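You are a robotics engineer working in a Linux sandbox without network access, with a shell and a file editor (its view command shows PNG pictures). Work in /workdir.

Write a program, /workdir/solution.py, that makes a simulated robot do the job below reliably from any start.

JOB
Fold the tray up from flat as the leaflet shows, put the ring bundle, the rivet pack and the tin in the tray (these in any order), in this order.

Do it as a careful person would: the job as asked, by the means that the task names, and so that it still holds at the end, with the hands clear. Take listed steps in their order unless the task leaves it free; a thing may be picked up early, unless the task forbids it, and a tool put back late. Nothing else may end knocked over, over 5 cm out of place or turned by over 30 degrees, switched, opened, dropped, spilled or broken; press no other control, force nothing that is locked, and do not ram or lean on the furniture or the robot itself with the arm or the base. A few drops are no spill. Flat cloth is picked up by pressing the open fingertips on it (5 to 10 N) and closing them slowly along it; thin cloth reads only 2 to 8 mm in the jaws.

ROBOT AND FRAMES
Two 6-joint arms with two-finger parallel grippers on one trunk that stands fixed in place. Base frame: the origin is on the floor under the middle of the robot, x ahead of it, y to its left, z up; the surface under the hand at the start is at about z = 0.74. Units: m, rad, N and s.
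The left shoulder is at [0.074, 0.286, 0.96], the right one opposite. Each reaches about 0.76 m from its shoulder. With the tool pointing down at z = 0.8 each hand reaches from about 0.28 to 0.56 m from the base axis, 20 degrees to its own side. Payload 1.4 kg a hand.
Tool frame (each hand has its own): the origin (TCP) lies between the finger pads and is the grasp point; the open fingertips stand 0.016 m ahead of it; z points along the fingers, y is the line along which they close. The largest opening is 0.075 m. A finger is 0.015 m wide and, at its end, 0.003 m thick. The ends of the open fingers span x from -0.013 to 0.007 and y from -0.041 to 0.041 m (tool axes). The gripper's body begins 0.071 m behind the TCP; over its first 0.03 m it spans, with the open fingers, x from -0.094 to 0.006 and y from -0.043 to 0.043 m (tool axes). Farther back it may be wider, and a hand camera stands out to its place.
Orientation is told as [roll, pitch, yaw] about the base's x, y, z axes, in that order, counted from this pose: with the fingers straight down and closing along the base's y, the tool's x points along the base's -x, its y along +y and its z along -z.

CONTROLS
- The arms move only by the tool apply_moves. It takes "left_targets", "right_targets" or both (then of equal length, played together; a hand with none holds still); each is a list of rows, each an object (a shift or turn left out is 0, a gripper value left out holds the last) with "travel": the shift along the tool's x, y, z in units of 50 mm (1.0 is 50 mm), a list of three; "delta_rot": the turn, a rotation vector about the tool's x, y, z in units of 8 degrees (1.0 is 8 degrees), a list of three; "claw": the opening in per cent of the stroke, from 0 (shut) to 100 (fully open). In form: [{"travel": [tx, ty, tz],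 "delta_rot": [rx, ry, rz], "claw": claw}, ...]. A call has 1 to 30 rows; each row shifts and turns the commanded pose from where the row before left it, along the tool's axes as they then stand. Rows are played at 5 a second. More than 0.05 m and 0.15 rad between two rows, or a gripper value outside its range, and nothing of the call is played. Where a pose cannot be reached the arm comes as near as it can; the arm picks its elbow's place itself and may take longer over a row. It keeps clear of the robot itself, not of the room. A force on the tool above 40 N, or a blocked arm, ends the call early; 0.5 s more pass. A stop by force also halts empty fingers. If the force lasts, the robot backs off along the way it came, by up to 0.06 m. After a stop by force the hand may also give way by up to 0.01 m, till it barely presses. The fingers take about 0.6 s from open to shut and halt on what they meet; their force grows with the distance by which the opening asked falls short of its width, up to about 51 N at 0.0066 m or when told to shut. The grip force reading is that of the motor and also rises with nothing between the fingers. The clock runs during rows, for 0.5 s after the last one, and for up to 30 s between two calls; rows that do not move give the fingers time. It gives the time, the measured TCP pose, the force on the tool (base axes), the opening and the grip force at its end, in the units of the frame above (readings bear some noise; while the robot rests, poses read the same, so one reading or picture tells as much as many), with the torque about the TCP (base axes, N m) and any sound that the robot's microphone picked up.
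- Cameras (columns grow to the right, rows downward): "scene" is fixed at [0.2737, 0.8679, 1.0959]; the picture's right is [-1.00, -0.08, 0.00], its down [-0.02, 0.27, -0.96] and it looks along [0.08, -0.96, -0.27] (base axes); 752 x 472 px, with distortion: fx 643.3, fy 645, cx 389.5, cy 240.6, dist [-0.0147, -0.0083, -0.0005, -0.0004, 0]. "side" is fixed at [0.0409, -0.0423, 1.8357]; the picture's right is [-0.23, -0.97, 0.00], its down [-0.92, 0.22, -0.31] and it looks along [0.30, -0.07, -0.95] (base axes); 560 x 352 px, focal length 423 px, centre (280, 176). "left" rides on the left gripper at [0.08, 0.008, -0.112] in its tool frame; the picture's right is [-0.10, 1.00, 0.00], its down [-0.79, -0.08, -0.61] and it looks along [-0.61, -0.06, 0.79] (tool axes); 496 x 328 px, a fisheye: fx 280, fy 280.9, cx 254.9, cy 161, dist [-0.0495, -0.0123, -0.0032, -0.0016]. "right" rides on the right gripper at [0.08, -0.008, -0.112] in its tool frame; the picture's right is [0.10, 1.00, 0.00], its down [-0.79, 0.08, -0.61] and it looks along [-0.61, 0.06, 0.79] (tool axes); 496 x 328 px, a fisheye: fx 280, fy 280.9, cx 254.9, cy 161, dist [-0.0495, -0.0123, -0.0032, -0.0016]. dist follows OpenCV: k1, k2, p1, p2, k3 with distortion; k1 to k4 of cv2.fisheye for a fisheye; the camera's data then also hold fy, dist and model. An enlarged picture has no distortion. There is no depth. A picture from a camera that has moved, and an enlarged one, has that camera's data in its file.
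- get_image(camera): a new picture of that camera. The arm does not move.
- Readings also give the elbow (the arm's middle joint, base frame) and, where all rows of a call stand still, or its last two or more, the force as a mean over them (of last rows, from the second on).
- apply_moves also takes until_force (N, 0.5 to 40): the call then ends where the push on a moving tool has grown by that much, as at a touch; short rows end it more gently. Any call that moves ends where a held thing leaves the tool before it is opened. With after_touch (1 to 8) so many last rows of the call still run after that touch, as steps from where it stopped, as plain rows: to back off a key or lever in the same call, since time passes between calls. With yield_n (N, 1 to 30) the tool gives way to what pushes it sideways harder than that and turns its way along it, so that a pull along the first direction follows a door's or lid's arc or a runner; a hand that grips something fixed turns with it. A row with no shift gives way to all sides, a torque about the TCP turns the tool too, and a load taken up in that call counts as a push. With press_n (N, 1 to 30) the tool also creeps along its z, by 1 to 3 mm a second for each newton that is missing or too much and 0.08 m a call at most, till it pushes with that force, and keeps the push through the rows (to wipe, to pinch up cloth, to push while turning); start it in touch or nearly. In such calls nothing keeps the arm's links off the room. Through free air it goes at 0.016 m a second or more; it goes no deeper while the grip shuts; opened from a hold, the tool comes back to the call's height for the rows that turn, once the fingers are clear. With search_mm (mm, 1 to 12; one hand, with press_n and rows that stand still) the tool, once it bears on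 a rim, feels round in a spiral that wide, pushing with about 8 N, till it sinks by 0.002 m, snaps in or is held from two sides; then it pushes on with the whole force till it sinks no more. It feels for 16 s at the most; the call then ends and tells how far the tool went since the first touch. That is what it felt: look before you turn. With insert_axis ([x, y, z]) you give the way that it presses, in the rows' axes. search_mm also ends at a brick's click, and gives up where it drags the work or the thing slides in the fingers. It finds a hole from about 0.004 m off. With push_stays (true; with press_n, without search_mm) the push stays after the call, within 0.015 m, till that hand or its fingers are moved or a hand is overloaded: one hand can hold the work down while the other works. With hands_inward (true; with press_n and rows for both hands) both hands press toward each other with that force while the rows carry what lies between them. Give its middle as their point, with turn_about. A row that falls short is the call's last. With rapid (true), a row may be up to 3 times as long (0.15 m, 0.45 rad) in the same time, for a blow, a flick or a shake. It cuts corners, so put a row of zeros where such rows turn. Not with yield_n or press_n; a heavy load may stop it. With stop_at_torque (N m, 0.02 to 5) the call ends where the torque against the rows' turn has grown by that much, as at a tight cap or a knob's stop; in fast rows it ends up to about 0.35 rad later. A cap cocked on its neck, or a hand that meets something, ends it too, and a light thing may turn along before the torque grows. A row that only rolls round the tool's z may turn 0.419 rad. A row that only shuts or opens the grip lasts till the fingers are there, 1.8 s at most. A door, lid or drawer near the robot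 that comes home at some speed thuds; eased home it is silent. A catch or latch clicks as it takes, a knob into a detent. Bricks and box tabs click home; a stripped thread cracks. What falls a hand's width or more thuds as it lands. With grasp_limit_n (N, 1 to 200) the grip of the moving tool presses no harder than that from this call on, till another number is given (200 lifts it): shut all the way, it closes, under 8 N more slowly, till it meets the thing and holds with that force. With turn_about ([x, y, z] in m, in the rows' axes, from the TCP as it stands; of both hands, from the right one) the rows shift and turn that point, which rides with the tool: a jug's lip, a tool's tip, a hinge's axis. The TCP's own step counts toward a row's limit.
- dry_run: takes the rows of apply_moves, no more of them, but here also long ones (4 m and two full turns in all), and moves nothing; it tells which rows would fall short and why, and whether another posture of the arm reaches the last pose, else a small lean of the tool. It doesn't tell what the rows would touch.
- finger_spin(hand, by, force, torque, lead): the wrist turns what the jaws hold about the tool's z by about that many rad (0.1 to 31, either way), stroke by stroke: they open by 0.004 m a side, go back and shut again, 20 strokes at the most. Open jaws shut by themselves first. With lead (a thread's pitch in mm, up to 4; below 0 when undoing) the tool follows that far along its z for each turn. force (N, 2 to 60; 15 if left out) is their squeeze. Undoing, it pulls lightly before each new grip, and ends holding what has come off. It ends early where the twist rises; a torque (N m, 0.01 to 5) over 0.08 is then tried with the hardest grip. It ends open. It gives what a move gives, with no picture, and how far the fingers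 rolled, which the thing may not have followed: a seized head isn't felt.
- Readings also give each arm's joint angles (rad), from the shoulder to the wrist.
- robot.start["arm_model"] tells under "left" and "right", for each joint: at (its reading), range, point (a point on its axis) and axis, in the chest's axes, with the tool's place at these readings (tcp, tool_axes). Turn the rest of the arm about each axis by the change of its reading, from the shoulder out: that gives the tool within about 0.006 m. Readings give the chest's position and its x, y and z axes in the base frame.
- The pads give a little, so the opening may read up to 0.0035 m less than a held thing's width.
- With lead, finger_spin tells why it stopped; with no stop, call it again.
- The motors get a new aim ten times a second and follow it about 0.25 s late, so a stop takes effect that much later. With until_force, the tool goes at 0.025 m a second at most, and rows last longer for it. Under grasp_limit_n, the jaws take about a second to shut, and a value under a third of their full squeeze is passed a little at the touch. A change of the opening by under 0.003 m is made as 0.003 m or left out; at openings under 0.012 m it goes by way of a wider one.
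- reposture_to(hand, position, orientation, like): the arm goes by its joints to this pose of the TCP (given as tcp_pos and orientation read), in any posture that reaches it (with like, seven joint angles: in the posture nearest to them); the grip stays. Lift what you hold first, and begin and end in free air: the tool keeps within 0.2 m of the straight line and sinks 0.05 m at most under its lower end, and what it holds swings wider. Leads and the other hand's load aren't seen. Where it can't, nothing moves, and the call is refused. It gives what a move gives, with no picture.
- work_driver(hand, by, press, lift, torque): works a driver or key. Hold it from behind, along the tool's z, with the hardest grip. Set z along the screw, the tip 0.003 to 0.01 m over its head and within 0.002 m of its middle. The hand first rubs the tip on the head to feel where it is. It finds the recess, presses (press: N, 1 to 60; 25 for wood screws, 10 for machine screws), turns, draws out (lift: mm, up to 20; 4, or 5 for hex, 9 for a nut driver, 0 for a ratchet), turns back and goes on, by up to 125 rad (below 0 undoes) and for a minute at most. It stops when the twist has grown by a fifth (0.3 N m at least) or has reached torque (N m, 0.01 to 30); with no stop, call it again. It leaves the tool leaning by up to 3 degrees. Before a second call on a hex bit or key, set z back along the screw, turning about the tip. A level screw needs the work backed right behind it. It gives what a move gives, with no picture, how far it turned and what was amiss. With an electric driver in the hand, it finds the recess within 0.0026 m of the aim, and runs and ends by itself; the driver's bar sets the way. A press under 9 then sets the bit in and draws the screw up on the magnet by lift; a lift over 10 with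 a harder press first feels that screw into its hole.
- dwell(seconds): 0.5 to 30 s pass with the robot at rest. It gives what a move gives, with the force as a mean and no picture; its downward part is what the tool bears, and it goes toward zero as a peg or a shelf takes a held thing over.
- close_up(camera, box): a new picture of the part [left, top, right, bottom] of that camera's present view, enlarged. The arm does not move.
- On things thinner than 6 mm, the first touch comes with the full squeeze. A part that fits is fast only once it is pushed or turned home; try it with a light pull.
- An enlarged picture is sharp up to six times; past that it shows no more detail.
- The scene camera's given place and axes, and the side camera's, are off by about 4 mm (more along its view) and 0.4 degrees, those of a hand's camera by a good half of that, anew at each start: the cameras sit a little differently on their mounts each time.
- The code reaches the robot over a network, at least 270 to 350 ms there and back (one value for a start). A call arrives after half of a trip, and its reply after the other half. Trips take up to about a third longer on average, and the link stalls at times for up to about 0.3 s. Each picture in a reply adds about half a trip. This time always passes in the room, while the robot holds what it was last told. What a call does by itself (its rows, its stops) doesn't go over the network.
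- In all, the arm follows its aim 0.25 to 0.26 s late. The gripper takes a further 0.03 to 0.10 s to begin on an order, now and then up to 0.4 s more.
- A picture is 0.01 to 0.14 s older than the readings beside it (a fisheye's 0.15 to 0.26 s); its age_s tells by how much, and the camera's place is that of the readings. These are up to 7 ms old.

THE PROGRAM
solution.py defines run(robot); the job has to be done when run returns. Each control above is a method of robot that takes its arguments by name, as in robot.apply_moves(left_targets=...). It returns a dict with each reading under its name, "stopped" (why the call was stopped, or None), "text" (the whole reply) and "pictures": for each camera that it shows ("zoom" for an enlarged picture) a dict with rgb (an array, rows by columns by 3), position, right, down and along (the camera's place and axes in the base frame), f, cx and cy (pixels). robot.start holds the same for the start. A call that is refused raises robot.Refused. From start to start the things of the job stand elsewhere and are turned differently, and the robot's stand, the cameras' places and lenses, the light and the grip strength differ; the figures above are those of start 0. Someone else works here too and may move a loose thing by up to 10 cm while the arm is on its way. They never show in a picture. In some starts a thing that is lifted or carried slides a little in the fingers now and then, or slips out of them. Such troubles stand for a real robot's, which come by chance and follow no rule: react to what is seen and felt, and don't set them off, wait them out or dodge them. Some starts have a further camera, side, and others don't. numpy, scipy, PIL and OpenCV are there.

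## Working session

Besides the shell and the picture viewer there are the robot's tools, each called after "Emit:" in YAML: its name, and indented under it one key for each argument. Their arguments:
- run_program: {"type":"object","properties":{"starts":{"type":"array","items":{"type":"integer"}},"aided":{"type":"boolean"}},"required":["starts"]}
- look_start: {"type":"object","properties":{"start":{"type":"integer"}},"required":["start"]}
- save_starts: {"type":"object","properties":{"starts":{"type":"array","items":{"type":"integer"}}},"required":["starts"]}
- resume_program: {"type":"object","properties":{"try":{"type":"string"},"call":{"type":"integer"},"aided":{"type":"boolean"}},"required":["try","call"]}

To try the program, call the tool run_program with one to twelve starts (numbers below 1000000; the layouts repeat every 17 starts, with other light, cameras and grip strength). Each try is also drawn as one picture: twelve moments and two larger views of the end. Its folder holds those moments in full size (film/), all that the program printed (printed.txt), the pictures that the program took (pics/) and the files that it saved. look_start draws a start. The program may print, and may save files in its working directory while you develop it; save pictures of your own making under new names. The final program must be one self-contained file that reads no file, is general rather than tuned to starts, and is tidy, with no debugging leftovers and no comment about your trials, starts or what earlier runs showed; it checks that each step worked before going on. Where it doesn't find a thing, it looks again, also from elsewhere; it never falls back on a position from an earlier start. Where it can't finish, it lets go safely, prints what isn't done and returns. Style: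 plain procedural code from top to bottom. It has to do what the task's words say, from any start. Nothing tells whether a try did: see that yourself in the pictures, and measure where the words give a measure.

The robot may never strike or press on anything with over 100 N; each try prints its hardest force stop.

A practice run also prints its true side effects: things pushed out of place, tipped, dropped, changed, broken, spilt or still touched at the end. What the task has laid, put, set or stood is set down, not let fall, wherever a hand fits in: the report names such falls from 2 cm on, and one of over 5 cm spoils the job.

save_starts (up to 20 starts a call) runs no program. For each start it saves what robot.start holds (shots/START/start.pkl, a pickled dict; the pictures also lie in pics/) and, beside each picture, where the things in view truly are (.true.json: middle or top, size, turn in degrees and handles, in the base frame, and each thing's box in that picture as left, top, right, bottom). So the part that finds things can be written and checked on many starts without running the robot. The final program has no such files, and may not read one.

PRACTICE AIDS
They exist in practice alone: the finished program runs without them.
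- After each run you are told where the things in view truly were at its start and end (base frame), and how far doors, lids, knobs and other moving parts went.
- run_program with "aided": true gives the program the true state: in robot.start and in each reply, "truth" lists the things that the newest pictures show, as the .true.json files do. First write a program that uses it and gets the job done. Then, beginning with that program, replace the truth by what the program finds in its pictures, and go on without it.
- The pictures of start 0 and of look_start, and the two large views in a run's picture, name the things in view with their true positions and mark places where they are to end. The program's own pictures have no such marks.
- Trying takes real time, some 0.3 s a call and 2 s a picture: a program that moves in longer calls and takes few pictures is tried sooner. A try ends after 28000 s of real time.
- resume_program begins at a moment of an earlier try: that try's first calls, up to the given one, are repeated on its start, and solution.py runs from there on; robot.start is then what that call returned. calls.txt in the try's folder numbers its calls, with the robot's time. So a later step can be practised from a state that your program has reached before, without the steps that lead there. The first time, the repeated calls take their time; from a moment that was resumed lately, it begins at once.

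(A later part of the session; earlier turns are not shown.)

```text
start 3009: the program ran to its end; ended at 670 s after 295 calls; force stops 0; side effects: none; picture: runs/065_start3009/film.png
truly, at the start (base frame, m): tray middle [0.313, -0.029, 0.741], turned 92.0 degrees; ring bundle middle [0.479, 0.303, 0.761], turned 171.0 degrees; tray inside top [0.309, -0.029, 0.742], turned 92.0 degrees; rivet pack middle [0.542, -0.419, 0.756], turned 128.0 degrees; tin middle [0.258, -0.441, 0.756], turned -117.0 degrees; tray left inner wall middle [0.319, -0.212, 0.741], turned to 0.0 degrees (shut 90.0, open 0.0); tray left wall top middle [0.318, -0.184, 0.741], turned to 0.0 degrees (shut 90.0, open 0.0); tray left outer wall middle [0.317, -0.156, 0.741], turned to 0.0 degrees (shut 90.0, open 0.0); tray left back ear middle [0.226, -0.16, 0.741], turned to 0.0 degrees (shut 90.0, open 0.0); tray left front ear middle [0.407, -0.153, 0.741], turned to 0.0 degrees (shut 90.0, open 0.0); tray right outer wall middle [0.308, 0.098, 0.741], turned to 0.0 degrees (shut 90.0, open 0.0); tray right back ear middle [0.218, 0.096, 0.741], turned to 0.0 degrees (shut 90.0, open 0.0); tray right wall top middle [0.307, 0.126, 0.741], turned to 0.0 degrees (shut 90.0, open 0.0); tray back wall middle [0.221, -0.032, 0.741], turned to 0.0 degrees (shut 90.0, open 0.0); tray right inner wall middle [0.306, 0.154, 0.741], turned to 0.0 degrees (shut 90.0, open 0.0); tray right front ear middle [0.399, 0.102, 0.741], turned to 0.0 degrees (shut 90.0, open 0.0)
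truly, at the end (base frame, m): tray middle [0.392, -0.006, 0.741], turned 92.0 degrees; ring bundle middle [0.39, 0.047, 0.763], turned 178.0 degrees; tray inside top [0.388, -0.006, 0.742], turned 92.0 degrees; rivet pack middle [0.391, -0.056, 0.758], turned -178.0 degrees; tin middle [0.39, -0.006, 0.758], turned -54.0 degrees; tray left wall top middle [0.395, -0.104, 0.793], turned to 89.0 degrees (shut 90.0, open 0.0); tray left back ear middle [0.358, -0.105, 0.766], turned to 89.6 degrees (shut 90.0, open 0.0); tray right wall top middle [0.389, 0.093, 0.793], turned to 88.3 degrees (shut 90.0, open 0.0); tray left outer wall middle [0.395, -0.106, 0.767], turned to 89.5 degrees (shut 90.0, open 0.0); tray left inner wall middle [0.395, -0.102, 0.767], turned to 91.4 degrees (shut 90.0, open 0.0); tray right back ear middle [0.352, 0.092, 0.766], turned to 89.6 degrees (shut 90.0, open 0.0); tray right outer wall middle [0.389, 0.095, 0.767], turned to 89.5 degrees (shut 90.0, open 0.0); touch-up pen middle [0.315, 0.612, 0.817], turned -90.0 degrees; tray right inner wall middle [0.389, 0.09, 0.767], turned to 90.9 degrees (shut 90.0, open 0.0); tray left front ear middle [0.432, -0.103, 0.766], turned to 89.6 degrees (shut 90.0, open 0.0); tray right front ear middle [0.426, 0.094, 0.766], turned to 89.6 degrees (shut 90.0, open 0.0)
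truly, parts that move: tray left inner wall turns from 90 (shut) to 0 (open) degrees: 0 at the start, 0 to 107.4 on the way, 91.4 at the end; tray left wall top turns from 90 (shut) to 0 (open) degrees: 0 at the start, 0 to 123.4 on the way, 89 at the end; tray left outer wall turns from 90 (shut) to 0 (open) degrees: 0 at the start, 0 to 90.5 on the way, 89.5 at the end; tray left back ear turns from 90 (shut) to 0 (open) degrees: 0 at the start, -27.7 to 169.5 on the way, 89.6 at the end; tray left front ear turns from 90 (shut) to 0 (open) degrees: 0 at the start, -6.6 to 167.6 on the way, 89.6 at the end; tray right outer wall turns from 90 (shut) to 0 (open) degrees: 0 at the start, 0 to 90.5 on the way, 89.5 at the end; tray right back ear turns from 90 (shut) to 0 (open) degrees: 0 at the start, -27.7 to 167.2 on the way, 89.6 at the end; tray right wall top turns from 90 (shut) to 0 (open) degrees: 0 at the start, 0 to 130 on the way, 88.3 at the end
The tray is folded and the three things are in it.

start 3010: the program ran to its end; ended at 744 s after 331 calls; force stops 0; side effects: none; picture: runs/065_start3010/film.png
truly, at the start (base frame, m): tray middle [0.395, 0.091, 0.741], turned 118.0 degrees; ring bundle middle [0.419, 0.379, 0.761], turned 173.0 degrees; tray inside top [0.392, 0.089, 0.742], turned 118.0 degrees; rivet pack middle [0.382, -0.312, 0.756], turned -29.0 degrees; tin middle [0.522, -0.186, 0.756], turned 120.0 degrees; tray right back ear middle [0.256, 0.162, 0.741], turned to 0.0 degrees (shut 90.0, open 0.0); tray right outer wall middle [0.336, 0.203, 0.741], turned to 0.0 degrees (shut 90.0, open 0.0); tray right wall top middle [0.323, 0.229, 0.741], turned to 0.0 degrees (shut 90.0, open 0.0); tray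 right inner wall middle [0.31, 0.253, 0.741], turned to 0.0 degrees (shut 90.0, open 0.0); tray left back ear middle [0.375, -0.064, 0.741], turned to 0.0 degrees (shut 90.0, open 0.0); tray back wall middle [0.314, 0.048, 0.741], turned to 0.0 degrees (shut 90.0, open 0.0); tray right front ear middle [0.416, 0.246, 0.741], turned to 0.0 degrees (shut 90.0, open 0.0); tray left outer wall middle [0.454, -0.021, 0.741], turned to 0.0 degrees (shut 90.0, open 0.0); tray left wall top middle [0.468, -0.046, 0.741], turned to 0.0 degrees (shut 90.0, open 0.0); tray front wall middle [0.477, 0.134, 0.741], turned to 0.0 degrees (shut 90.0, open 0.0); tray left inner wall middle [0.481, -0.071, 0.741], turned to 0.0 degrees (shut 90.0, open 0.0)
truly, at the end (base frame, m): tray middle [0.386, 0.011, 0.741], turned 95.0 degrees; ring bundle middle [0.381, 0.065, 0.763], turned -176.0 degrees; tray inside top [0.382, 0.011, 0.742], turned 95.0 degrees; rivet pack middle [0.391, -0.041, 0.758], turned 4.0 degrees; tin middle [0.386, 0.019, 0.758], turned -178.0 degrees; tray right wall top middle [0.378, 0.109, 0.793], turned to 88.7 degrees (shut 90.0, open 0.0); tray left wall top middle [0.395, -0.087, 0.793], turned to 88.3 degrees (shut 90.0, open 0.0); tray right back ear middle [0.341, 0.106, 0.766], turned to 89.6 degrees (shut 90.0, open 0.0); tray left back ear middle [0.358, -0.09, 0.766], turned to 89.6 degrees (shut 90.0, open 0.0); tray right outer wall middle [0.378, 0.112, 0.767], turned to 89.5 degrees (shut 90.0, open 0.0); tray right inner wall middle [0.378, 0.107, 0.767], turned to 90.5 degrees (shut 90.0, open 0.0); tray left outer wall middle [0.395, -0.09, 0.767], turned to 89.5 degrees (shut 90.0, open 0.0); tray left inner wall middle [0.394, -0.085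, 0.767], turned to 90.9 degrees (shut 90.0, open 0.0); tray right front ear middle [0.415, 0.112, 0.766], turned to 89.6 degrees (shut 90.0, open 0.0); tray left front ear middle [0.431, -0.084, 0.766], turned to 89.6 degrees (shut 90.0, open 0.0); tray back wall middle [0.32, 0.005, 0.767], turned to 89.8 degrees (shut 90.0, open 0.0)
truly, parts that move: tray right back ear turns from 90 (shut) to 0 (open) degrees: 0 at the start, -10.8 to 167.5 on the way, 89.6 at the end; tray right outer wall turns from 90 (shut) to 0 (open) degrees: 0 at the start, 0 to 90.5 on the way, 89.5 at the end; tray right wall top turns from 90 (shut) to 0 (open) degrees: 0 at the start, 0 to 129.3 on the way, 88.7 at the end; tray right inner wall turns from 90 (shut) to 0 (open) degrees: 0 at the start, 0 to 99.4 on the way, 90.5 at the end; tray left back ear turns from 90 (shut) to 0 (open) degrees: 0 at the start, -10.8 to 168 on the way, 89.6 at the end; tray back wall turns from 90 (shut) to 0 (open) degrees: 0 at the start, 0 to 142.9 on the way, 89.8 at the end; tray right front ear turns from 90 (shut) to 0 (open) degrees: 0 at the start, -6.7 to 166.1 on the way, 89.6 at the end; tray left outer wall turns from 90 (shut) to 0 (open) degrees: 0 at the start, 0 to 90.5 on the way, 89.5 at the end
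Trouble as I raise a long wall: the wall has slipped from the fingers
The tray is folded and the three things are in it.

start 3011: the program ran to its end; ended at 694 s after 306 calls; force stops 0; side effects: none; picture: runs/065_start3011/film.png
truly, at the start (base frame, m): tray middle [0.419, 0.021, 0.741], turned -122.0 degrees; ring bundle middle [0.502, 0.291, 0.761], turned -29.0 degrees; tray inside top [0.422, 0.019, 0.742], turned -122.0 degrees; rivet pack middle [0.312, -0.336, 0.756], turned -124.0 degrees; tin middle [0.56, -0.231, 0.756], turned -125.0 degrees; tray right inner wall middle [0.323, -0.135, 0.741], turned to 0.0 degrees (shut 90.0, open 0.0); tray right wall top middle [0.338, -0.111, 0.741], turned to 0.0 degrees (shut 90.0, open 0.0); tray right back ear middle [0.429, -0.135, 0.741], turned to 0.0 degrees (shut 90.0, open 0.0); tray right outer wall middle [0.353, -0.087, 0.741], turned to 0.0 degrees (shut 90.0, open 0.0); tray right front ear middle [0.275, -0.04, 0.741], turned to 0.0 degrees (shut 90.0, open 0.0); tray front wall middle [0.34, 0.069, 0.741], turned to 0.0 degrees (shut 90.0, open 0.0); tray left front ear middle [0.408, 0.177, 0.741], turned to 0.0 degrees (shut 90.0, open 0.0); tray back wall middle [0.497, -0.027, 0.741], turned to 0.0 degrees (shut 90.0, open 0.0); tray left outer wall middle [0.485, 0.129, 0.741], turned to 0.0 degrees (shut 90.0, open 0.0); tray left wall top middle [0.5, 0.153, 0.741], turned to 0.0 degrees (shut 90.0, open 0.0); tray left inner wall middle [0.515, 0.177, 0.741], turned to 0.0 degrees (shut 90.0, open 0.0)
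truly, at the end (base frame, m): tray middle [0.39, -0.005, 0.741], turned -90.0 degrees; ring bundle middle [0.391, 0.05, 0.763], turned -3.0 degrees; tray inside top [0.394, -0.005, 0.742], turned -90.0 degrees; rivet pack middle [0.389, -0.053, 0.758], turned -180.0 degrees; tin middle [0.39, 0.0, 0.758], turned -65.0 degrees; tray right wall top middle [0.39, -0.104, 0.793], turned to 89.2 degrees (shut 90.0, open 0.0); tray right front ear middle [0.353, -0.103, 0.765], turned to 89.6 degrees (shut 90.0, open 0.0); tray left wall top middle [0.391, 0.094, 0.793], turned to 88.3 degrees (shut 90.0, open 0.0); tray right outer wall middle [0.39, -0.106, 0.767], turned to 89.5 degrees (shut 90.0, open 0.0); tray left front ear middle [0.354, 0.094, 0.765], turned to 89.6 degrees (shut 90.0, open 0.0); tray right inner wall middle [0.39, -0.101, 0.767], turned to 90.0 degrees (shut 90.0, open 0.0); tray left outer wall middle [0.391, 0.096, 0.767], turned to 89.5 degrees (shut 90.0, open 0.0); tray left inner wall middle [0.391, 0.092, 0.767], turned to 91.9 degrees (shut 90.0, open 0.0); tray right back ear middle [0.427, -0.104, 0.766], turned to 89.6 degrees (shut 90.0, open 0.0); tray left back ear middle [0.428, 0.094, 0.766], turned to 89.6 degrees (shut 90.0, open 0.0); touch-up pen middle [0.415, 0.612, 0.817], turned -90.0 degrees
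truly, parts that move: tray right inner wall turns from 90 (shut) to 0 (open) degrees: 0 at the start, 0 to 101.7 on the way, 90 at the end; tray right wall top turns from 90 (shut) to 0 (open) degrees: 0 at the start, 0 to 131.4 on the way, 89.2 at the end; tray right back ear turns from 90 (shut) to 0 (open) degrees: 0 at the start, -9.2 to 170.3 on the way, 89.6 at the end; tray right outer wall turns from 90 (shut) to 0 (open) degrees: 0 at the start, 0 to 90.5 on the way, 89.5 at the end; tray right front ear turns from 90 (shut) to 0 (open) degrees: 0 at the start, -16.1 to 168.9 on the way, 89.6 at the end; tray front wall turns from 90 (shut) to 0 (open) degrees: 0 at the start, 0 to 145.1 on the way, 90.2 at the end; tray left front ear turns from 90 (shut) to 0 (open) degrees: 0 at the start, -16.1 to 168.3 on the way, 89.6 at the end; tray back wall turns from 90 (shut) to 0 (open) degrees: 0 at the start, 0 to 142.1 on the way, 89.4 at the end
The tray is folded and the three things are in it.
```

Emit:
run_program:
  starts: [3012,3013,3014,3015,3016,3017]
  aided: false

```text
start 3012: the program ran to its end; ended at 708 s after 300 calls; force stops 0; side effects: none; picture: runs/066_start3012/film.png
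truly, at the start (base frame, m): tray middle [0.405, -0.076, 0.741], turned -113.0 degrees; ring bundle middle [0.51, 0.224, 0.761], turned -107.0 degrees; tray inside top [0.409, -0.077, 0.742], turned -113.0 degrees; rivet pack middle [0.505, -0.35, 0.756], turned -175.0 degrees; tin middle [0.333, -0.338, 0.756], turned 6.0 degrees; tray left front ear middle [0.371, 0.077, 0.741], turned to 0.0 degrees (shut 90.0, open 0.0); tray front wall middle [0.32, -0.041, 0.741], turned to 0.0 degrees (shut 90.0, open 0.0); tray right inner wall middle [0.335, -0.245, 0.741], turned to 0.0 degrees (shut 90.0, open 0.0); tray right wall top middle [0.346, -0.219, 0.741], turned to 0.0 degrees (shut 90.0, open 0.0); tray left outer wall middle [0.454, 0.041, 0.741], turned to 0.0 degrees (shut 90.0, open 0.0); tray right outer wall middle [0.357, -0.193, 0.741], turned to 0.0 degrees (shut 90.0, open 0.0); tray right front ear middle [0.273, -0.159, 0.741], turned to 0.0 degrees (shut 90.0, open 0.0); tray left wall top middle [0.465, 0.067, 0.741], turned to 0.0 degrees (shut 90.0, open 0.0); tray left inner wall middle [0.475, 0.093, 0.741], turned to 0.0 degrees (shut 90.0, open 0.0); tray right back ear middle [0.44, -0.229, 0.741], turned to 0.0 degrees (shut 90.0, open 0.0); tray left back ear middle [0.538, 0.007, 0.741], turned to 0.0 degrees (shut 90.0, open 0.0)
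truly, at the end (base frame, m): tray middle [0.407, -0.002, 0.741], turned -94.0 degrees; ring bundle middle [0.411, 0.052, 0.763], turned -6.0 degrees; tray inside top [0.411, -0.003, 0.742], turned -94.0 degrees; rivet pack middle [0.404, -0.052, 0.758], turned 176.0 degrees; tin middle [0.407, 0.003, 0.758], turned 63.0 degrees; tray left wall top middle [0.414, 0.096, 0.793], turned to 88.9 degrees (shut 90.0, open 0.0); tray right wall top middle [0.401, -0.101, 0.793], turned to 88.3 degrees (shut 90.0, open 0.0); tray left front ear middle [0.377, 0.098, 0.765], turned to 89.6 degrees (shut 90.0, open 0.0); tray right front ear middle [0.364, -0.098, 0.765], turned to 89.6 degrees (shut 90.0, open 0.0); tray left outer wall middle [0.414, 0.098, 0.767], turned to 89.5 degrees (shut 90.0, open 0.0); tray right outer wall middle [0.4, -0.103, 0.767], turned to 89.5 degrees (shut 90.0, open 0.0); tray left inner wall middle [0.413, 0.093, 0.767], turned to 90.3 degrees (shut 90.0, open 0.0); tray right inner wall middle [0.401, -0.098, 0.767], turned to 90.9 degrees (shut 90.0, open 0.0); tray right back ear middle [0.437, -0.103, 0.766], turned to 89.6 degrees (shut 90.0, open 0.0); tray left back ear middle [0.45, 0.094, 0.766], turned to 89.6 degrees (shut 90.0, open 0.0); touch-up pen middle [0.415, 0.612, 0.817], turned -90.0 degrees
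truly, parts that move: tray left front ear turns from 90 (shut) to 0 (open) degrees: 0 at the start, -31.4 to 167.6 on the way, 89.6 at the end; tray front wall turns from 90 (shut) to 0 (open) degrees: 0 at the start, 0 to 151.1 on the way, 90.1 at the end; tray right inner wall turns from 90 (shut) to 0 (open) degrees: 0 at the start, 0 to 105.8 on the way, 90.9 at the end; tray right wall top turns from 90 (shut) to 0 (open) degrees: 0 at the start, 0 to 128.8 on the way, 88.3 at the end; tray left outer wall turns from 90 (shut) to 0 (open) degrees: 0 at the start, -0.2 to 90.5 on the way, 89.5 at the end; tray right outer wall turns from 90 (shut) to 0 (open) degrees: 0 at the start, -0.2 to 89.7 on the way, 89.5 at the end; tray right front ear turns from 90 (shut) to 0 (open) degrees: 0 at the start, -31.4 to 167 on the way, 89.6 at the end; tray left wall top turns from 90 (shut) to 0 (open) degrees: 0 at the start, 0 to 131.8 on the way, 88.9 at the end
The tray is folded and the three things are in it.

start 3013: the program ran to its end; ended at 782 s after 343 calls; force stops 0; side effects: none; picture: runs/066_start3013/film.png
truly, at the start (base frame, m): tray middle [0.308, -0.041, 0.741], turned -42.0 degrees; ring bundle middle [0.453, 0.22, 0.761], turned 24.0 degrees; tray inside top [0.311, -0.038, 0.742], turned -42.0 degrees; rivet pack middle [0.262, -0.243, 0.756], turned -176.0 degrees; tin middle [0.445, -0.281, 0.756], turned -51.0 degrees; tray left back ear middle [0.273, 0.111, 0.741], turned to 0.0 degrees (shut 90.0, open 0.0); tray left outer wall middle [0.213, 0.043, 0.741], turned to 0.0 degrees (shut 90.0, open 0.0); tray left wall top middle [0.192, 0.062, 0.741], turned to 0.0 degrees (shut 90.0, open 0.0); tray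 back wall middle [0.369, 0.027, 0.741], turned to 0.0 degrees (shut 90.0, open 0.0); tray left inner wall middle [0.171, 0.08, 0.741], turned to 0.0 degrees (shut 90.0, open 0.0); tray left front ear middle [0.152, -0.024, 0.741], turned to 0.0 degrees (shut 90.0, open 0.0); tray front wall middle [0.247, -0.11, 0.741], turned to 0.0 degrees (shut 90.0, open 0.0); tray right front ear middle [0.343, -0.194, 0.741], turned to 0.0 degrees (shut 90.0, open 0.0); tray right outer wall middle [0.403, -0.126, 0.741], turned to 0.0 degrees (shut 90.0, open 0.0); tray right wall top middle [0.424, -0.145, 0.741], turned to 0.0 degrees (shut 90.0, open 0.0); tray right back ear middle [0.464, -0.059, 0.741], turned to 0.0 degrees (shut 90.0, open 0.0)
truly, at the end (base frame, m): tray middle [0.407, -0.001, 0.741], turned -91.0 degrees; ring bundle middle [0.406, 0.054, 0.763], turned 2.0 degrees; tray inside top [0.411, -0.001, 0.742], turned -91.0 degrees; rivet pack middle [0.405, -0.052, 0.758], turned 179.0 degrees; tin middle [0.407, 0.001, 0.758], turned 9.0 degrees; tray right wall top middle [0.405, -0.1, 0.793], turned to 88.4 degrees (shut 90.0, open 0.0); tray left wall top middle [0.409, 0.097, 0.793], turned to 88.4 degrees (shut 90.0, open 0.0); tray right front ear middle [0.368, -0.099, 0.765], turned to 89.6 degrees (shut 90.0, open 0.0); tray right outer wall middle [0.405, -0.102, 0.767], turned to 89.5 degrees (shut 90.0, open 0.0); tray left outer wall middle [0.409, 0.1, 0.767], turned to 89.5 degrees (shut 90.0, open 0.0); tray right inner wall middle [0.405, -0.097, 0.767], turned to 90.8 degrees (shut 90.0, open 0.0); tray left inner wall middle [0.408, 0.095, 0.767], turned to 90.8 degrees (shut 90.0, open 0.0); tray right back ear middle [0.442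, -0.101, 0.766], turned to 89.6 degrees (shut 90.0, open 0.0); tray left back ear middle [0.446, 0.097, 0.766], turned to 89.6 degrees (shut 90.0, open 0.0); touch-up pen middle [0.315, 0.662, 0.817], turned -90.0 degrees; tray front wall middle [0.341, 0.0, 0.767], turned to 90.0 degrees (shut 90.0, open 0.0)
truly, parts that move: tray left back ear turns from 90 (shut) to 0 (open) degrees: 0 at the start, -5.5 to 171 on the way, 89.6 at the end; tray left outer wall turns from 90 (shut) to 0 (open) degrees: 0 at the start, 0 to 90.5 on the way, 89.5 at the end; tray left wall top turns from 90 (shut) to 0 (open) degrees: 0 at the start, 0 to 130.1 on the way, 88.4 at the end; tray back wall turns from 90 (shut) to 0 (open) degrees: 0 at the start, 0 to 140.2 on the way, 89.3 at the end; tray left inner wall turns from 90 (shut) to 0 (open) degrees: 0 at the start, 0 to 99.3 on the way, 90.8 at the end; tray left front ear turns from 90 (shut) to 0 (open) degrees: 0 at the start, -16.1 to 165.9 on the way, 89.6 at the end; tray front wall turns from 90 (shut) to 0 (open) degrees: 0 at the start, 0 to 145.1 on the way, 90 at the end; tray right front ear turns from 90 (shut) to 0 (open) degrees: 0 at the start, -16.1 to 167.4 on the way, 89.6 at the end
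Trouble as I put the rivet pack in the tray: stopped in row 7 (right hand): the held thing left the tool; the commanded pose is now the measured one
The tray is folded and the three things are in it.

start 3014: the program ran to its end; ended at 695 s after 300 calls; force stops 0; side effects: none; picture: runs/066_start3014/film.png
truly, at the start (base frame, m): tray middle [0.311, 0.003, 0.741], turned -117.0 degrees; ring bundle middle [0.533, 0.25, 0.761], turned -6.0 degrees; tray inside top [0.315, 0.001, 0.742], turned -117.0 degrees; rivet pack middle [0.279, -0.281, 0.756], turned -117.0 degrees; tin middle [0.37, -0.338, 0.756], turned -13.0 degrees; tray right back ear middle [0.333, -0.152, 0.741], turned to 0.0 degrees (shut 90.0, open 0.0); tray left outer wall middle [0.37, 0.116, 0.741], turned to 0.0 degrees (shut 90.0, open 0.0); tray left front ear middle [0.29, 0.158, 0.741], turned to 0.0 degrees (shut 90.0, open 0.0); tray left wall top middle [0.383, 0.141, 0.741], turned to 0.0 degrees (shut 90.0, open 0.0); tray front wall middle [0.229, 0.046, 0.741], turned to 0.0 degrees (shut 90.0, open 0.0); tray left inner wall middle [0.396, 0.166, 0.741], turned to 0.0 degrees (shut 90.0, open 0.0); tray right wall top middle [0.239, -0.135, 0.741], turned to 0.0 degrees (shut 90.0, open 0.0); tray right outer wall middle [0.253, -0.11, 0.741], turned to 0.0 degrees (shut 90.0, open 0.0); tray right inner wall middle [0.227, -0.159, 0.741], turned to 0.0 degrees (shut 90.0, open 0.0); tray left back ear middle [0.45, 0.075, 0.741], turned to 0.0 degrees (shut 90.0, open 0.0); tray back wall middle [0.393, -0.039, 0.741], turned to -0.0 degrees (shut 90.0, open 0.0)
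truly, at the end (base frame, m): tray middle [0.381, -0.004, 0.741], turned -91.0 degrees; ring bundle middle [0.381, 0.051, 0.763], turned -2.0 degrees; tray inside top [0.385, -0.004, 0.742], turned -91.0 degrees; rivet pack middle [0.379, -0.054, 0.758], turned 179.0 degrees; tin middle [0.38, -0.002, 0.758], turned 46.0 degrees; tray right wall top middle [0.379, -0.103, 0.793], turned to 88.4 degrees (shut 90.0, open 0.0); tray left wall top middle [0.383, 0.094, 0.793], turned to 88.4 degrees (shut 90.0, open 0.0); tray right front ear middle [0.342, -0.102, 0.766], turned to 89.6 degrees (shut 90.0, open 0.0); tray left front ear middle [0.346, 0.095, 0.766], turned to 89.6 degrees (shut 90.0, open 0.0); tray right outer wall middle [0.379, -0.105, 0.767], turned to 89.5 degrees (shut 90.0, open 0.0); tray right inner wall middle [0.379, -0.101, 0.767], turned to 92.0 degrees (shut 90.0, open 0.0); tray left outer wall middle [0.383, 0.097, 0.767], turned to 89.5 degrees (shut 90.0, open 0.0); tray left inner wall middle [0.383, 0.091, 0.767], turned to 90.8 degrees (shut 90.0, open 0.0); tray right back ear middle [0.416, -0.104, 0.766], turned to 89.6 degrees (shut 90.0, open 0.0); tray left back ear middle [0.42, 0.093, 0.766], turned to 89.6 degrees (shut 90.0, open 0.0); tray front wall middle [0.315, -0.003, 0.767], turned to 89.6 degrees (shut 90.0, open 0.0)
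truly, parts that move: tray right back ear turns from 90 (shut) to 0 (open) degrees: 0 at the start, -7.2 to 170.5 on the way, 89.6 at the end; tray left outer wall turns from 90 (shut) to 0 (open) degrees: 0 at the start, 0 to 90.5 on the way, 89.5 at the end; tray left front ear turns from 90 (shut) to 0 (open) degrees: 0 at the start, -13.6 to 168.3 on the way, 89.6 at the end; tray left wall top turns from 90 (shut) to 0 (open) degrees: 0 at the start, 0 to 126.9 on the way, 88.4 at the end; tray front wall turns from 90 (shut) to 0 (open) degrees: 0 at the start, 0 to 144.3 on the way, 89.6 at the end; tray left inner wall turns from 90 (shut) to 0 (open) degrees: 0 at the start, 0 to 102.8 on the way, 90.8 at the end; tray right wall top turns from 90 (shut) to 0 (open) degrees: 0 at the start, 0 to 123.9 on the way, 88.4 at the end; tray right outer wall turns from 90 (shut) to 0 (open) degrees: 0 at the start, 0 to 90.5 on the way, 89.5 at the end
The tray is folded and the three things are in it.

start 3015: the program ran to its end; ended at 750 s after 332 calls; force stops 1, the hardest at 40 N; side effects: none; picture: runs/066_start3015/film.png
truly, at the start (base frame, m): tray middle [0.487, 0.17, 0.741], turned -127.0 degrees; ring bundle middle [0.364, 0.379, 0.761], turned 74.0 degrees; tray inside top [0.49, 0.168, 0.742], turned -127.0 degrees; rivet pack middle [0.401, -0.166, 0.756], turned -155.0 degrees; tin middle [0.365, -0.28, 0.756], turned 141.0 degrees; tray right front ear middle [0.337, 0.124, 0.741], turned to 0.0 degrees (shut 90.0, open 0.0); tray right inner wall middle [0.376, 0.025, 0.741], turned to 0.0 degrees (shut 90.0, open 0.0); tray right wall top middle [0.392, 0.047, 0.741], turned to 0.0 degrees (shut 90.0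, open 0.0); tray front wall middle [0.413, 0.226, 0.741], turned to 0.0 degrees (shut 90.0, open 0.0); tray right outer wall middle [0.41, 0.069, 0.741], turned to 0.0 degrees (shut 90.0, open 0.0); tray right back ear middle [0.481, 0.014, 0.741], turned to 0.0 degrees (shut 90.0, open 0.0); tray left front ear middle [0.492, 0.327, 0.741], turned to 0.0 degrees (shut 90.0, open 0.0); tray back wall middle [0.56, 0.115, 0.741], turned to 0.0 degrees (shut 90.0, open 0.0); tray left outer wall middle [0.564, 0.271, 0.741], turned to 0.0 degrees (shut 90.0, open 0.0); tray left wall top middle [0.581, 0.294, 0.741], turned to 0.0 degrees (shut 90.0, open 0.0); tray left inner wall middle [0.598, 0.316, 0.741], turned to 0.0 degrees (shut 90.0, open 0.0)
truly, at the end (base frame, m): tray middle [0.391, -0.019, 0.741], turned -93.0 degrees; ring bundle middle [0.393, 0.034, 0.763], turned -4.0 degrees; tray inside top [0.395, -0.019, 0.742], turned -93.0 degrees; rivet pack middle [0.388, -0.068, 0.758], turned 177.0 degrees; tin middle [0.393, -0.019, 0.758], turned -161.0 degrees; tray right wall top middle [0.386, -0.117, 0.793], turned to 88.5 degrees (shut 90.0, open 0.0); tray right front ear middle [0.349, -0.115, 0.766], turned to 89.6 degrees (shut 90.0, open 0.0); tray right outer wall middle [0.386, -0.12, 0.767], turned to 89.5 degrees (shut 90.0, open 0.0); tray left wall top middle [0.397, 0.08, 0.793], turned to 88.4 degrees (shut 90.0, open 0.0); tray right inner wall middle [0.386, -0.114, 0.767], turned to 90.7 degrees (shut 90.0, open 0.0); tray left front ear middle [0.36, 0.082, 0.766], turned to 89.6 degrees (shut 90.0, open 0.0); tray left outer wall middle [0.397, 0.082, 0.767], turned to 89.5 degrees (shut 90.0, open 0.0); tray right back ear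 middle [0.423, -0.119, 0.766], turned to 89.6 degrees (shut 90.0, open 0.0); tray left inner wall middle [0.397, 0.077, 0.767], turned to 90.8 degrees (shut 90.0, open 0.0); tray left back ear middle [0.434, 0.078, 0.766], turned to 89.6 degrees (shut 90.0, open 0.0); tray front wall middle [0.325, -0.015, 0.767], turned to 89.8 degrees (shut 90.0, open 0.0)
truly, parts that move: tray right front ear turns from 90 (shut) to 0 (open) degrees: 0 at the start, -11.2 to 168.2 on the way, 89.6 at the end; tray right inner wall turns from 90 (shut) to 0 (open) degrees: 0 at the start, 0 to 101.6 on the way, 90.7 at the end; tray right wall top turns from 90 (shut) to 0 (open) degrees: 0 at the start, 0 to 127.4 on the way, 88.5 at the end; tray front wall turns from 90 (shut) to 0 (open) degrees: 0 at the start, 0 to 143.1 on the way, 89.8 at the end; tray right outer wall turns from 90 (shut) to 0 (open) degrees: 0 at the start, -0.2 to 90.5 on the way, 89.5 at the end; tray right back ear turns from 90 (shut) to 0 (open) degrees: 0 at the start, -2.6 to 170.8 on the way, 89.6 at the end; tray left front ear turns from 90 (shut) to 0 (open) degrees: 0 at the start, -11.2 to 170.4 on the way, 89.6 at the end; tray back wall turns from 90 (shut) to 0 (open) degrees: 0 at the start, 0 to 138.6 on the way, 89.4 at the end
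Trouble as I set the rivet pack aside: stopped in row 5 (right hand): the held thing left the tool; the commanded pose is now the measured one
Trouble as I raise a long wall: stopped in row 2 (left hand): the force on the tool passed its limit at 40 N (the readings are from after the stop); the commanded pose is now the measured one
The tray is folded and the three things are in it.

start 3016: the program ran to its end; ended at 712 s after 304 calls; force stops 0; side effects: none; picture: runs/066_start3016/film.png
truly, at the start (base frame, m): tray middle [0.434, 0.055, 0.741], turned -114.0 degrees; ring bundle middle [0.291, 0.31, 0.761], turned 84.0 degrees; tray inside top [0.438, 0.053, 0.742], turned -114.0 degrees; rivet pack middle [0.551, -0.197, 0.756], turned -143.0 degrees; tin middle [0.341, -0.244, 0.756], turned -54.0 degrees; tray front wall middle [0.35, 0.092, 0.741], turned to 0.0 degrees (shut 90.0, open 0.0); tray left front ear middle [0.403, 0.208, 0.741], turned to 0.0 degrees (shut 90.0, open 0.0); tray right front ear middle [0.3, -0.026, 0.741], turned to 0.0 degrees (shut 90.0, open 0.0); tray right inner wall middle [0.36, -0.113, 0.741], turned to 0.0 degrees (shut 90.0, open 0.0); tray left outer wall middle [0.485, 0.171, 0.741], turned to 0.0 degrees (shut 90.0, open 0.0); tray right wall top middle [0.372, -0.087, 0.741], turned to 0.0 degrees (shut 90.0, open 0.0); tray right outer wall middle [0.383, -0.062, 0.741], turned to 0.0 degrees (shut 90.0, open 0.0); tray left wall top middle [0.497, 0.197, 0.741], turned to 0.0 degrees (shut 90.0, open 0.0); tray left inner wall middle [0.508, 0.222, 0.741], turned to 0.0 degrees (shut 90.0, open 0.0); tray back wall middle [0.518, 0.018, 0.741], turned to 0.0 degrees (shut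 90.0, open 0.0); tray right back ear middle [0.466, -0.099, 0.741], turned to 0.0 degrees (shut 90.0, open 0.0)
truly, at the end (base frame, m): tray middle [0.413, -0.005, 0.741], turned -90.0 degrees; ring bundle middle [0.411, 0.05, 0.763], turned -179.0 degrees; tray inside top [0.417, -0.006, 0.742], turned -90.0 degrees; rivet pack middle [0.415, -0.056, 0.758], turned 179.0 degrees; tin middle [0.414, -0.004, 0.758], turned 8.0 degrees; tray right wall top middle [0.412, -0.104, 0.793], turned to 88.3 degrees (shut 90.0, open 0.0); tray left wall top middle [0.413, 0.093, 0.793], turned to 88.4 degrees (shut 90.0, open 0.0); tray right front ear middle [0.375, -0.104, 0.765], turned to 89.6 degrees (shut 90.0, open 0.0); tray left front ear middle [0.377, 0.093, 0.765], turned to 89.6 degrees (shut 90.0, open 0.0); tray right outer wall middle [0.412, -0.107, 0.767], turned to 89.5 degrees (shut 90.0, open 0.0); tray left outer wall middle [0.413, 0.096, 0.767], turned to 89.5 degrees (shut 90.0, open 0.0); tray right inner wall middle [0.412, -0.101, 0.767], turned to 90.9 degrees (shut 90.0, open 0.0); tray left inner wall middle [0.413, 0.09, 0.767], turned to 90.8 degrees (shut 90.0, open 0.0); tray right back ear middle [0.449, -0.104, 0.766], turned to 89.6 degrees (shut 90.0, open 0.0); tray left back ear middle [0.45, 0.093, 0.766], turned to 89.6 degrees (shut 90.0, open 0.0); tray front wall middle [0.347, -0.005, 0.767], turned to 90.2 degrees (shut 90.0, open 0.0)
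truly, parts that move: tray front wall turns from 90 (shut) to 0 (open) degrees: 0 at the start, 0 to 144 on the way, 90.2 at the end; tray left front ear turns from 90 (shut) to 0 (open) degrees: 0 at the start, -13.1 to 166.8 on the way, 89.6 at the end; tray right front ear turns from 90 (shut) to 0 (open) degrees: 0 at the start, -13.1 to 167.4 on the way, 89.6 at the end; tray right inner wall turns from 90 (shut) to 0 (open) degrees: 0 at the start, 0 to 102.6 on the way, 90.9 at the end; tray left outer wall turns from 90 (shut) to 0 (open) degrees: 0 at the start, 0 to 90.5 on the way, 89.5 at the end; tray right wall top turns from 90 (shut) to 0 (open) degrees: 0 at the start, 0 to 128.1 on the way, 88.3 at the end; tray right outer wall turns from 90 (shut) to 0 (open) degrees: 0 at the start, 0 to 90.5 on the way, 89.5 at the end; tray left wall top turns from 90 (shut) to 0 (open) degrees: 0 at the start, 0 to 128.1 on the way, 88.4 at the end
The tray is folded and the three things are in it.

start 3017: the program ran to its end; ended at 710 s after 311 calls; force stops 0; side effects: none; picture: runs/066_start3017/film.png
truly, at the start (base frame, m): tray middle [0.48, -0.013, 0.741], turned 110.0 degrees; ring bundle middle [0.528, 0.342, 0.761], turned 106.0 degrees; tray inside top [0.476, -0.014, 0.742], turned 110.0 degrees; rivet pack middle [0.379, -0.35, 0.756], turned -60.0 degrees; tin middle [0.631, -0.267, 0.756], turned 141.0 degrees; tray right back ear middle [0.352, 0.077, 0.741], turned to 0.0 degrees (shut 90.0, open 0.0); tray left back ear middle [0.438, -0.164, 0.741], turned to 0.0 degrees (shut 90.0, open 0.0); tray right inner wall middle [0.418, 0.16, 0.741], turned to 0.0 degrees (shut 90.0, open 0.0); tray right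 wall top middle [0.428, 0.133, 0.741], turned to 0.0 degrees (shut 90.0, open 0.0); tray right outer wall middle [0.437, 0.107, 0.741], turned to 0.0 degrees (shut 90.0, open 0.0); tray back wall middle [0.393, -0.044, 0.741], turned to 0.0 degrees (shut 90.0, open 0.0); tray left outer wall middle [0.523, -0.132, 0.741], turned to 0.0 degrees (shut 90.0, open 0.0); tray left wall top middle [0.532, -0.159, 0.741], turned to 0.0 degrees (shut 90.0, open 0.0); tray left inner wall middle [0.542, -0.185, 0.741], turned to 0.0 degrees (shut 90.0, open 0.0); tray right front ear middle [0.522, 0.138, 0.741], turned to 0.0 degrees (shut 90.0, open 0.0); tray left front ear middle [0.608, -0.103, 0.741], turned to 0.0 degrees (shut 90.0, open 0.0)
truly, at the end (base frame, m): tray middle [0.433, -0.01, 0.741], turned 89.0 degrees; ring bundle middle [0.428, 0.044, 0.763], turned -179.0 degrees; tray inside top [0.429, -0.01, 0.742], turned 89.0 degrees; rivet pack middle [0.432, -0.059, 0.758], turned -1.0 degrees; tin middle [0.43, -0.001, 0.758], turned -158.0 degrees; tray left wall top middle [0.431, -0.109, 0.793], turned to 88.6 degrees (shut 90.0, open 0.0); tray left back ear middle [0.395, -0.108, 0.765], turned to 89.6 degrees (shut 90.0, open 0.0); tray right wall top middle [0.434, 0.089, 0.793], turned to 89.4 degrees (shut 90.0, open 0.0); tray right back ear middle [0.397, 0.089, 0.765], turned to 89.6 degrees (shut 90.0, open 0.0); tray left outer wall middle [0.431, -0.111, 0.767], turned to 89.5 degrees (shut 90.0, open 0.0); tray left inner wall middle [0.431, -0.106, 0.767], turned to 91.8 degrees (shut 90.0, open 0.0); tray right outer wall middle [0.434, 0.091, 0.767], turned to 89.5 degrees (shut 90.0, open 0.0); tray right inner wall middle [0.434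, 0.086, 0.767], turned to 89.8 degrees (shut 90.0, open 0.0); tray left front ear middle [0.468, -0.109, 0.766], turned to 89.6 degrees (shut 90.0, open 0.0); tray right front ear middle [0.471, 0.088, 0.766], turned to 89.6 degrees (shut 90.0, open 0.0); tray back wall middle [0.367, -0.009, 0.767], turned to 90.6 degrees (shut 90.0, open 0.0)
truly, parts that move: tray right back ear turns from 90 (shut) to 0 (open) degrees: 0 at the start, -6.5 to 168.8 on the way, 89.6 at the end; tray left back ear turns from 90 (shut) to 0 (open) degrees: 0 at the start, -6.5 to 170.8 on the way, 89.6 at the end; tray right inner wall turns from 90 (shut) to 0 (open) degrees: 0 at the start, 0 to 96.4 on the way, 89.8 at the end; tray right wall top turns from 90 (shut) to 0 (open) degrees: 0 at the start, 0 to 132.2 on the way, 89.4 at the end; tray right outer wall turns from 90 (shut) to 0 (open) degrees: 0 at the start, 0 to 90.5 on the way, 89.5 at the end; tray back wall turns from 90 (shut) to 0 (open) degrees: 0 at the start, 0 to 140.8 on the way, 90.6 at the end; tray left outer wall turns from 90 (shut) to 0 (open) degrees: 0 at the start, 0 to 90.5 on the way, 89.5 at the end; tray left wall top turns from 90 (shut) to 0 (open) degrees: 0 at the start, 0 to 130.9 on the way, 88.6 at the end
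The tray is folded and the three things are in it.
```

View /workdir/runs/065_start3004/film.png

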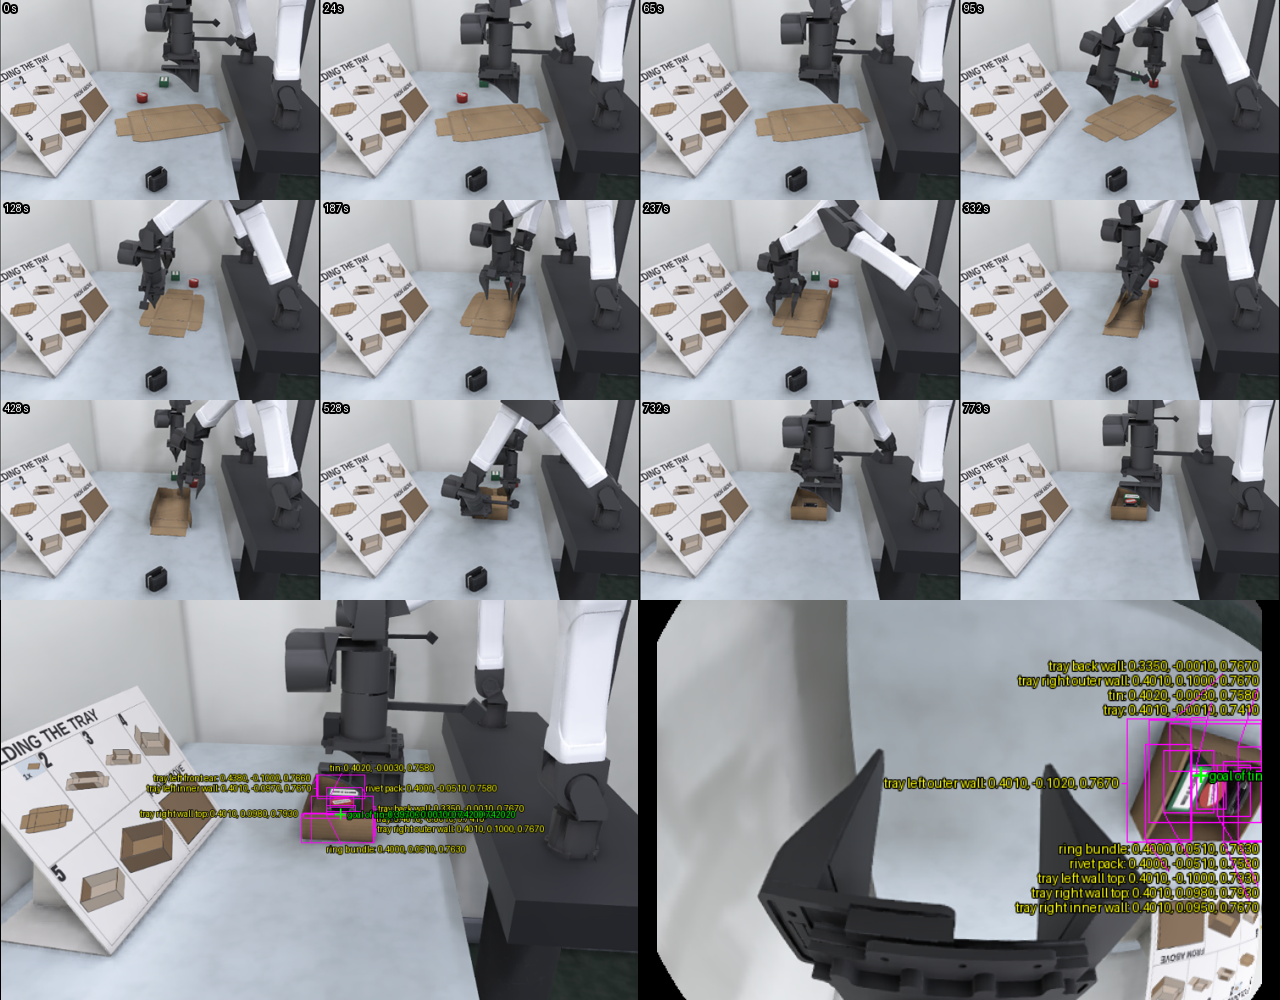

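```bash
cd /workdir && md5sum solution.py runs/065_start3001/solution.py runs/066_start3017/solution.py; grep -nE "open\(|pickle|truth|DEV|imwrite|TODO|start [0-9]|run [0-9]" solution.py; grep -n "print(" solution.py; grep -nE "^(import|from) " solution.py
```

```text
ef721c9d7c91130b8fc45530fc3043ff  solution.py
ef721c9d7c91130b8fc45530fc3043ff  runs/065_start3001/solution.py
ef721c9d7c91130b8fc45530fc3043ff  runs/066_start3017/solution.py
1366:            print(f'Trouble as I {what}: {snag}')
1395:            print(f'Left for now: {snag}.')
1414:        print(f'Stopped: {snag}.')
1419:        print(f'The hands could not be drawn right back: {snag}')
1422:    print(f'Not done: {"; ".join(undone)}.' if undone else 'The tray is folded and the three things are in it.')
7:import re
8:from itertools import product
9:from types import SimpleNamespace
11:import cv2
12:import numpy as np
13:from scipy.spatial.transform import Rotation
```

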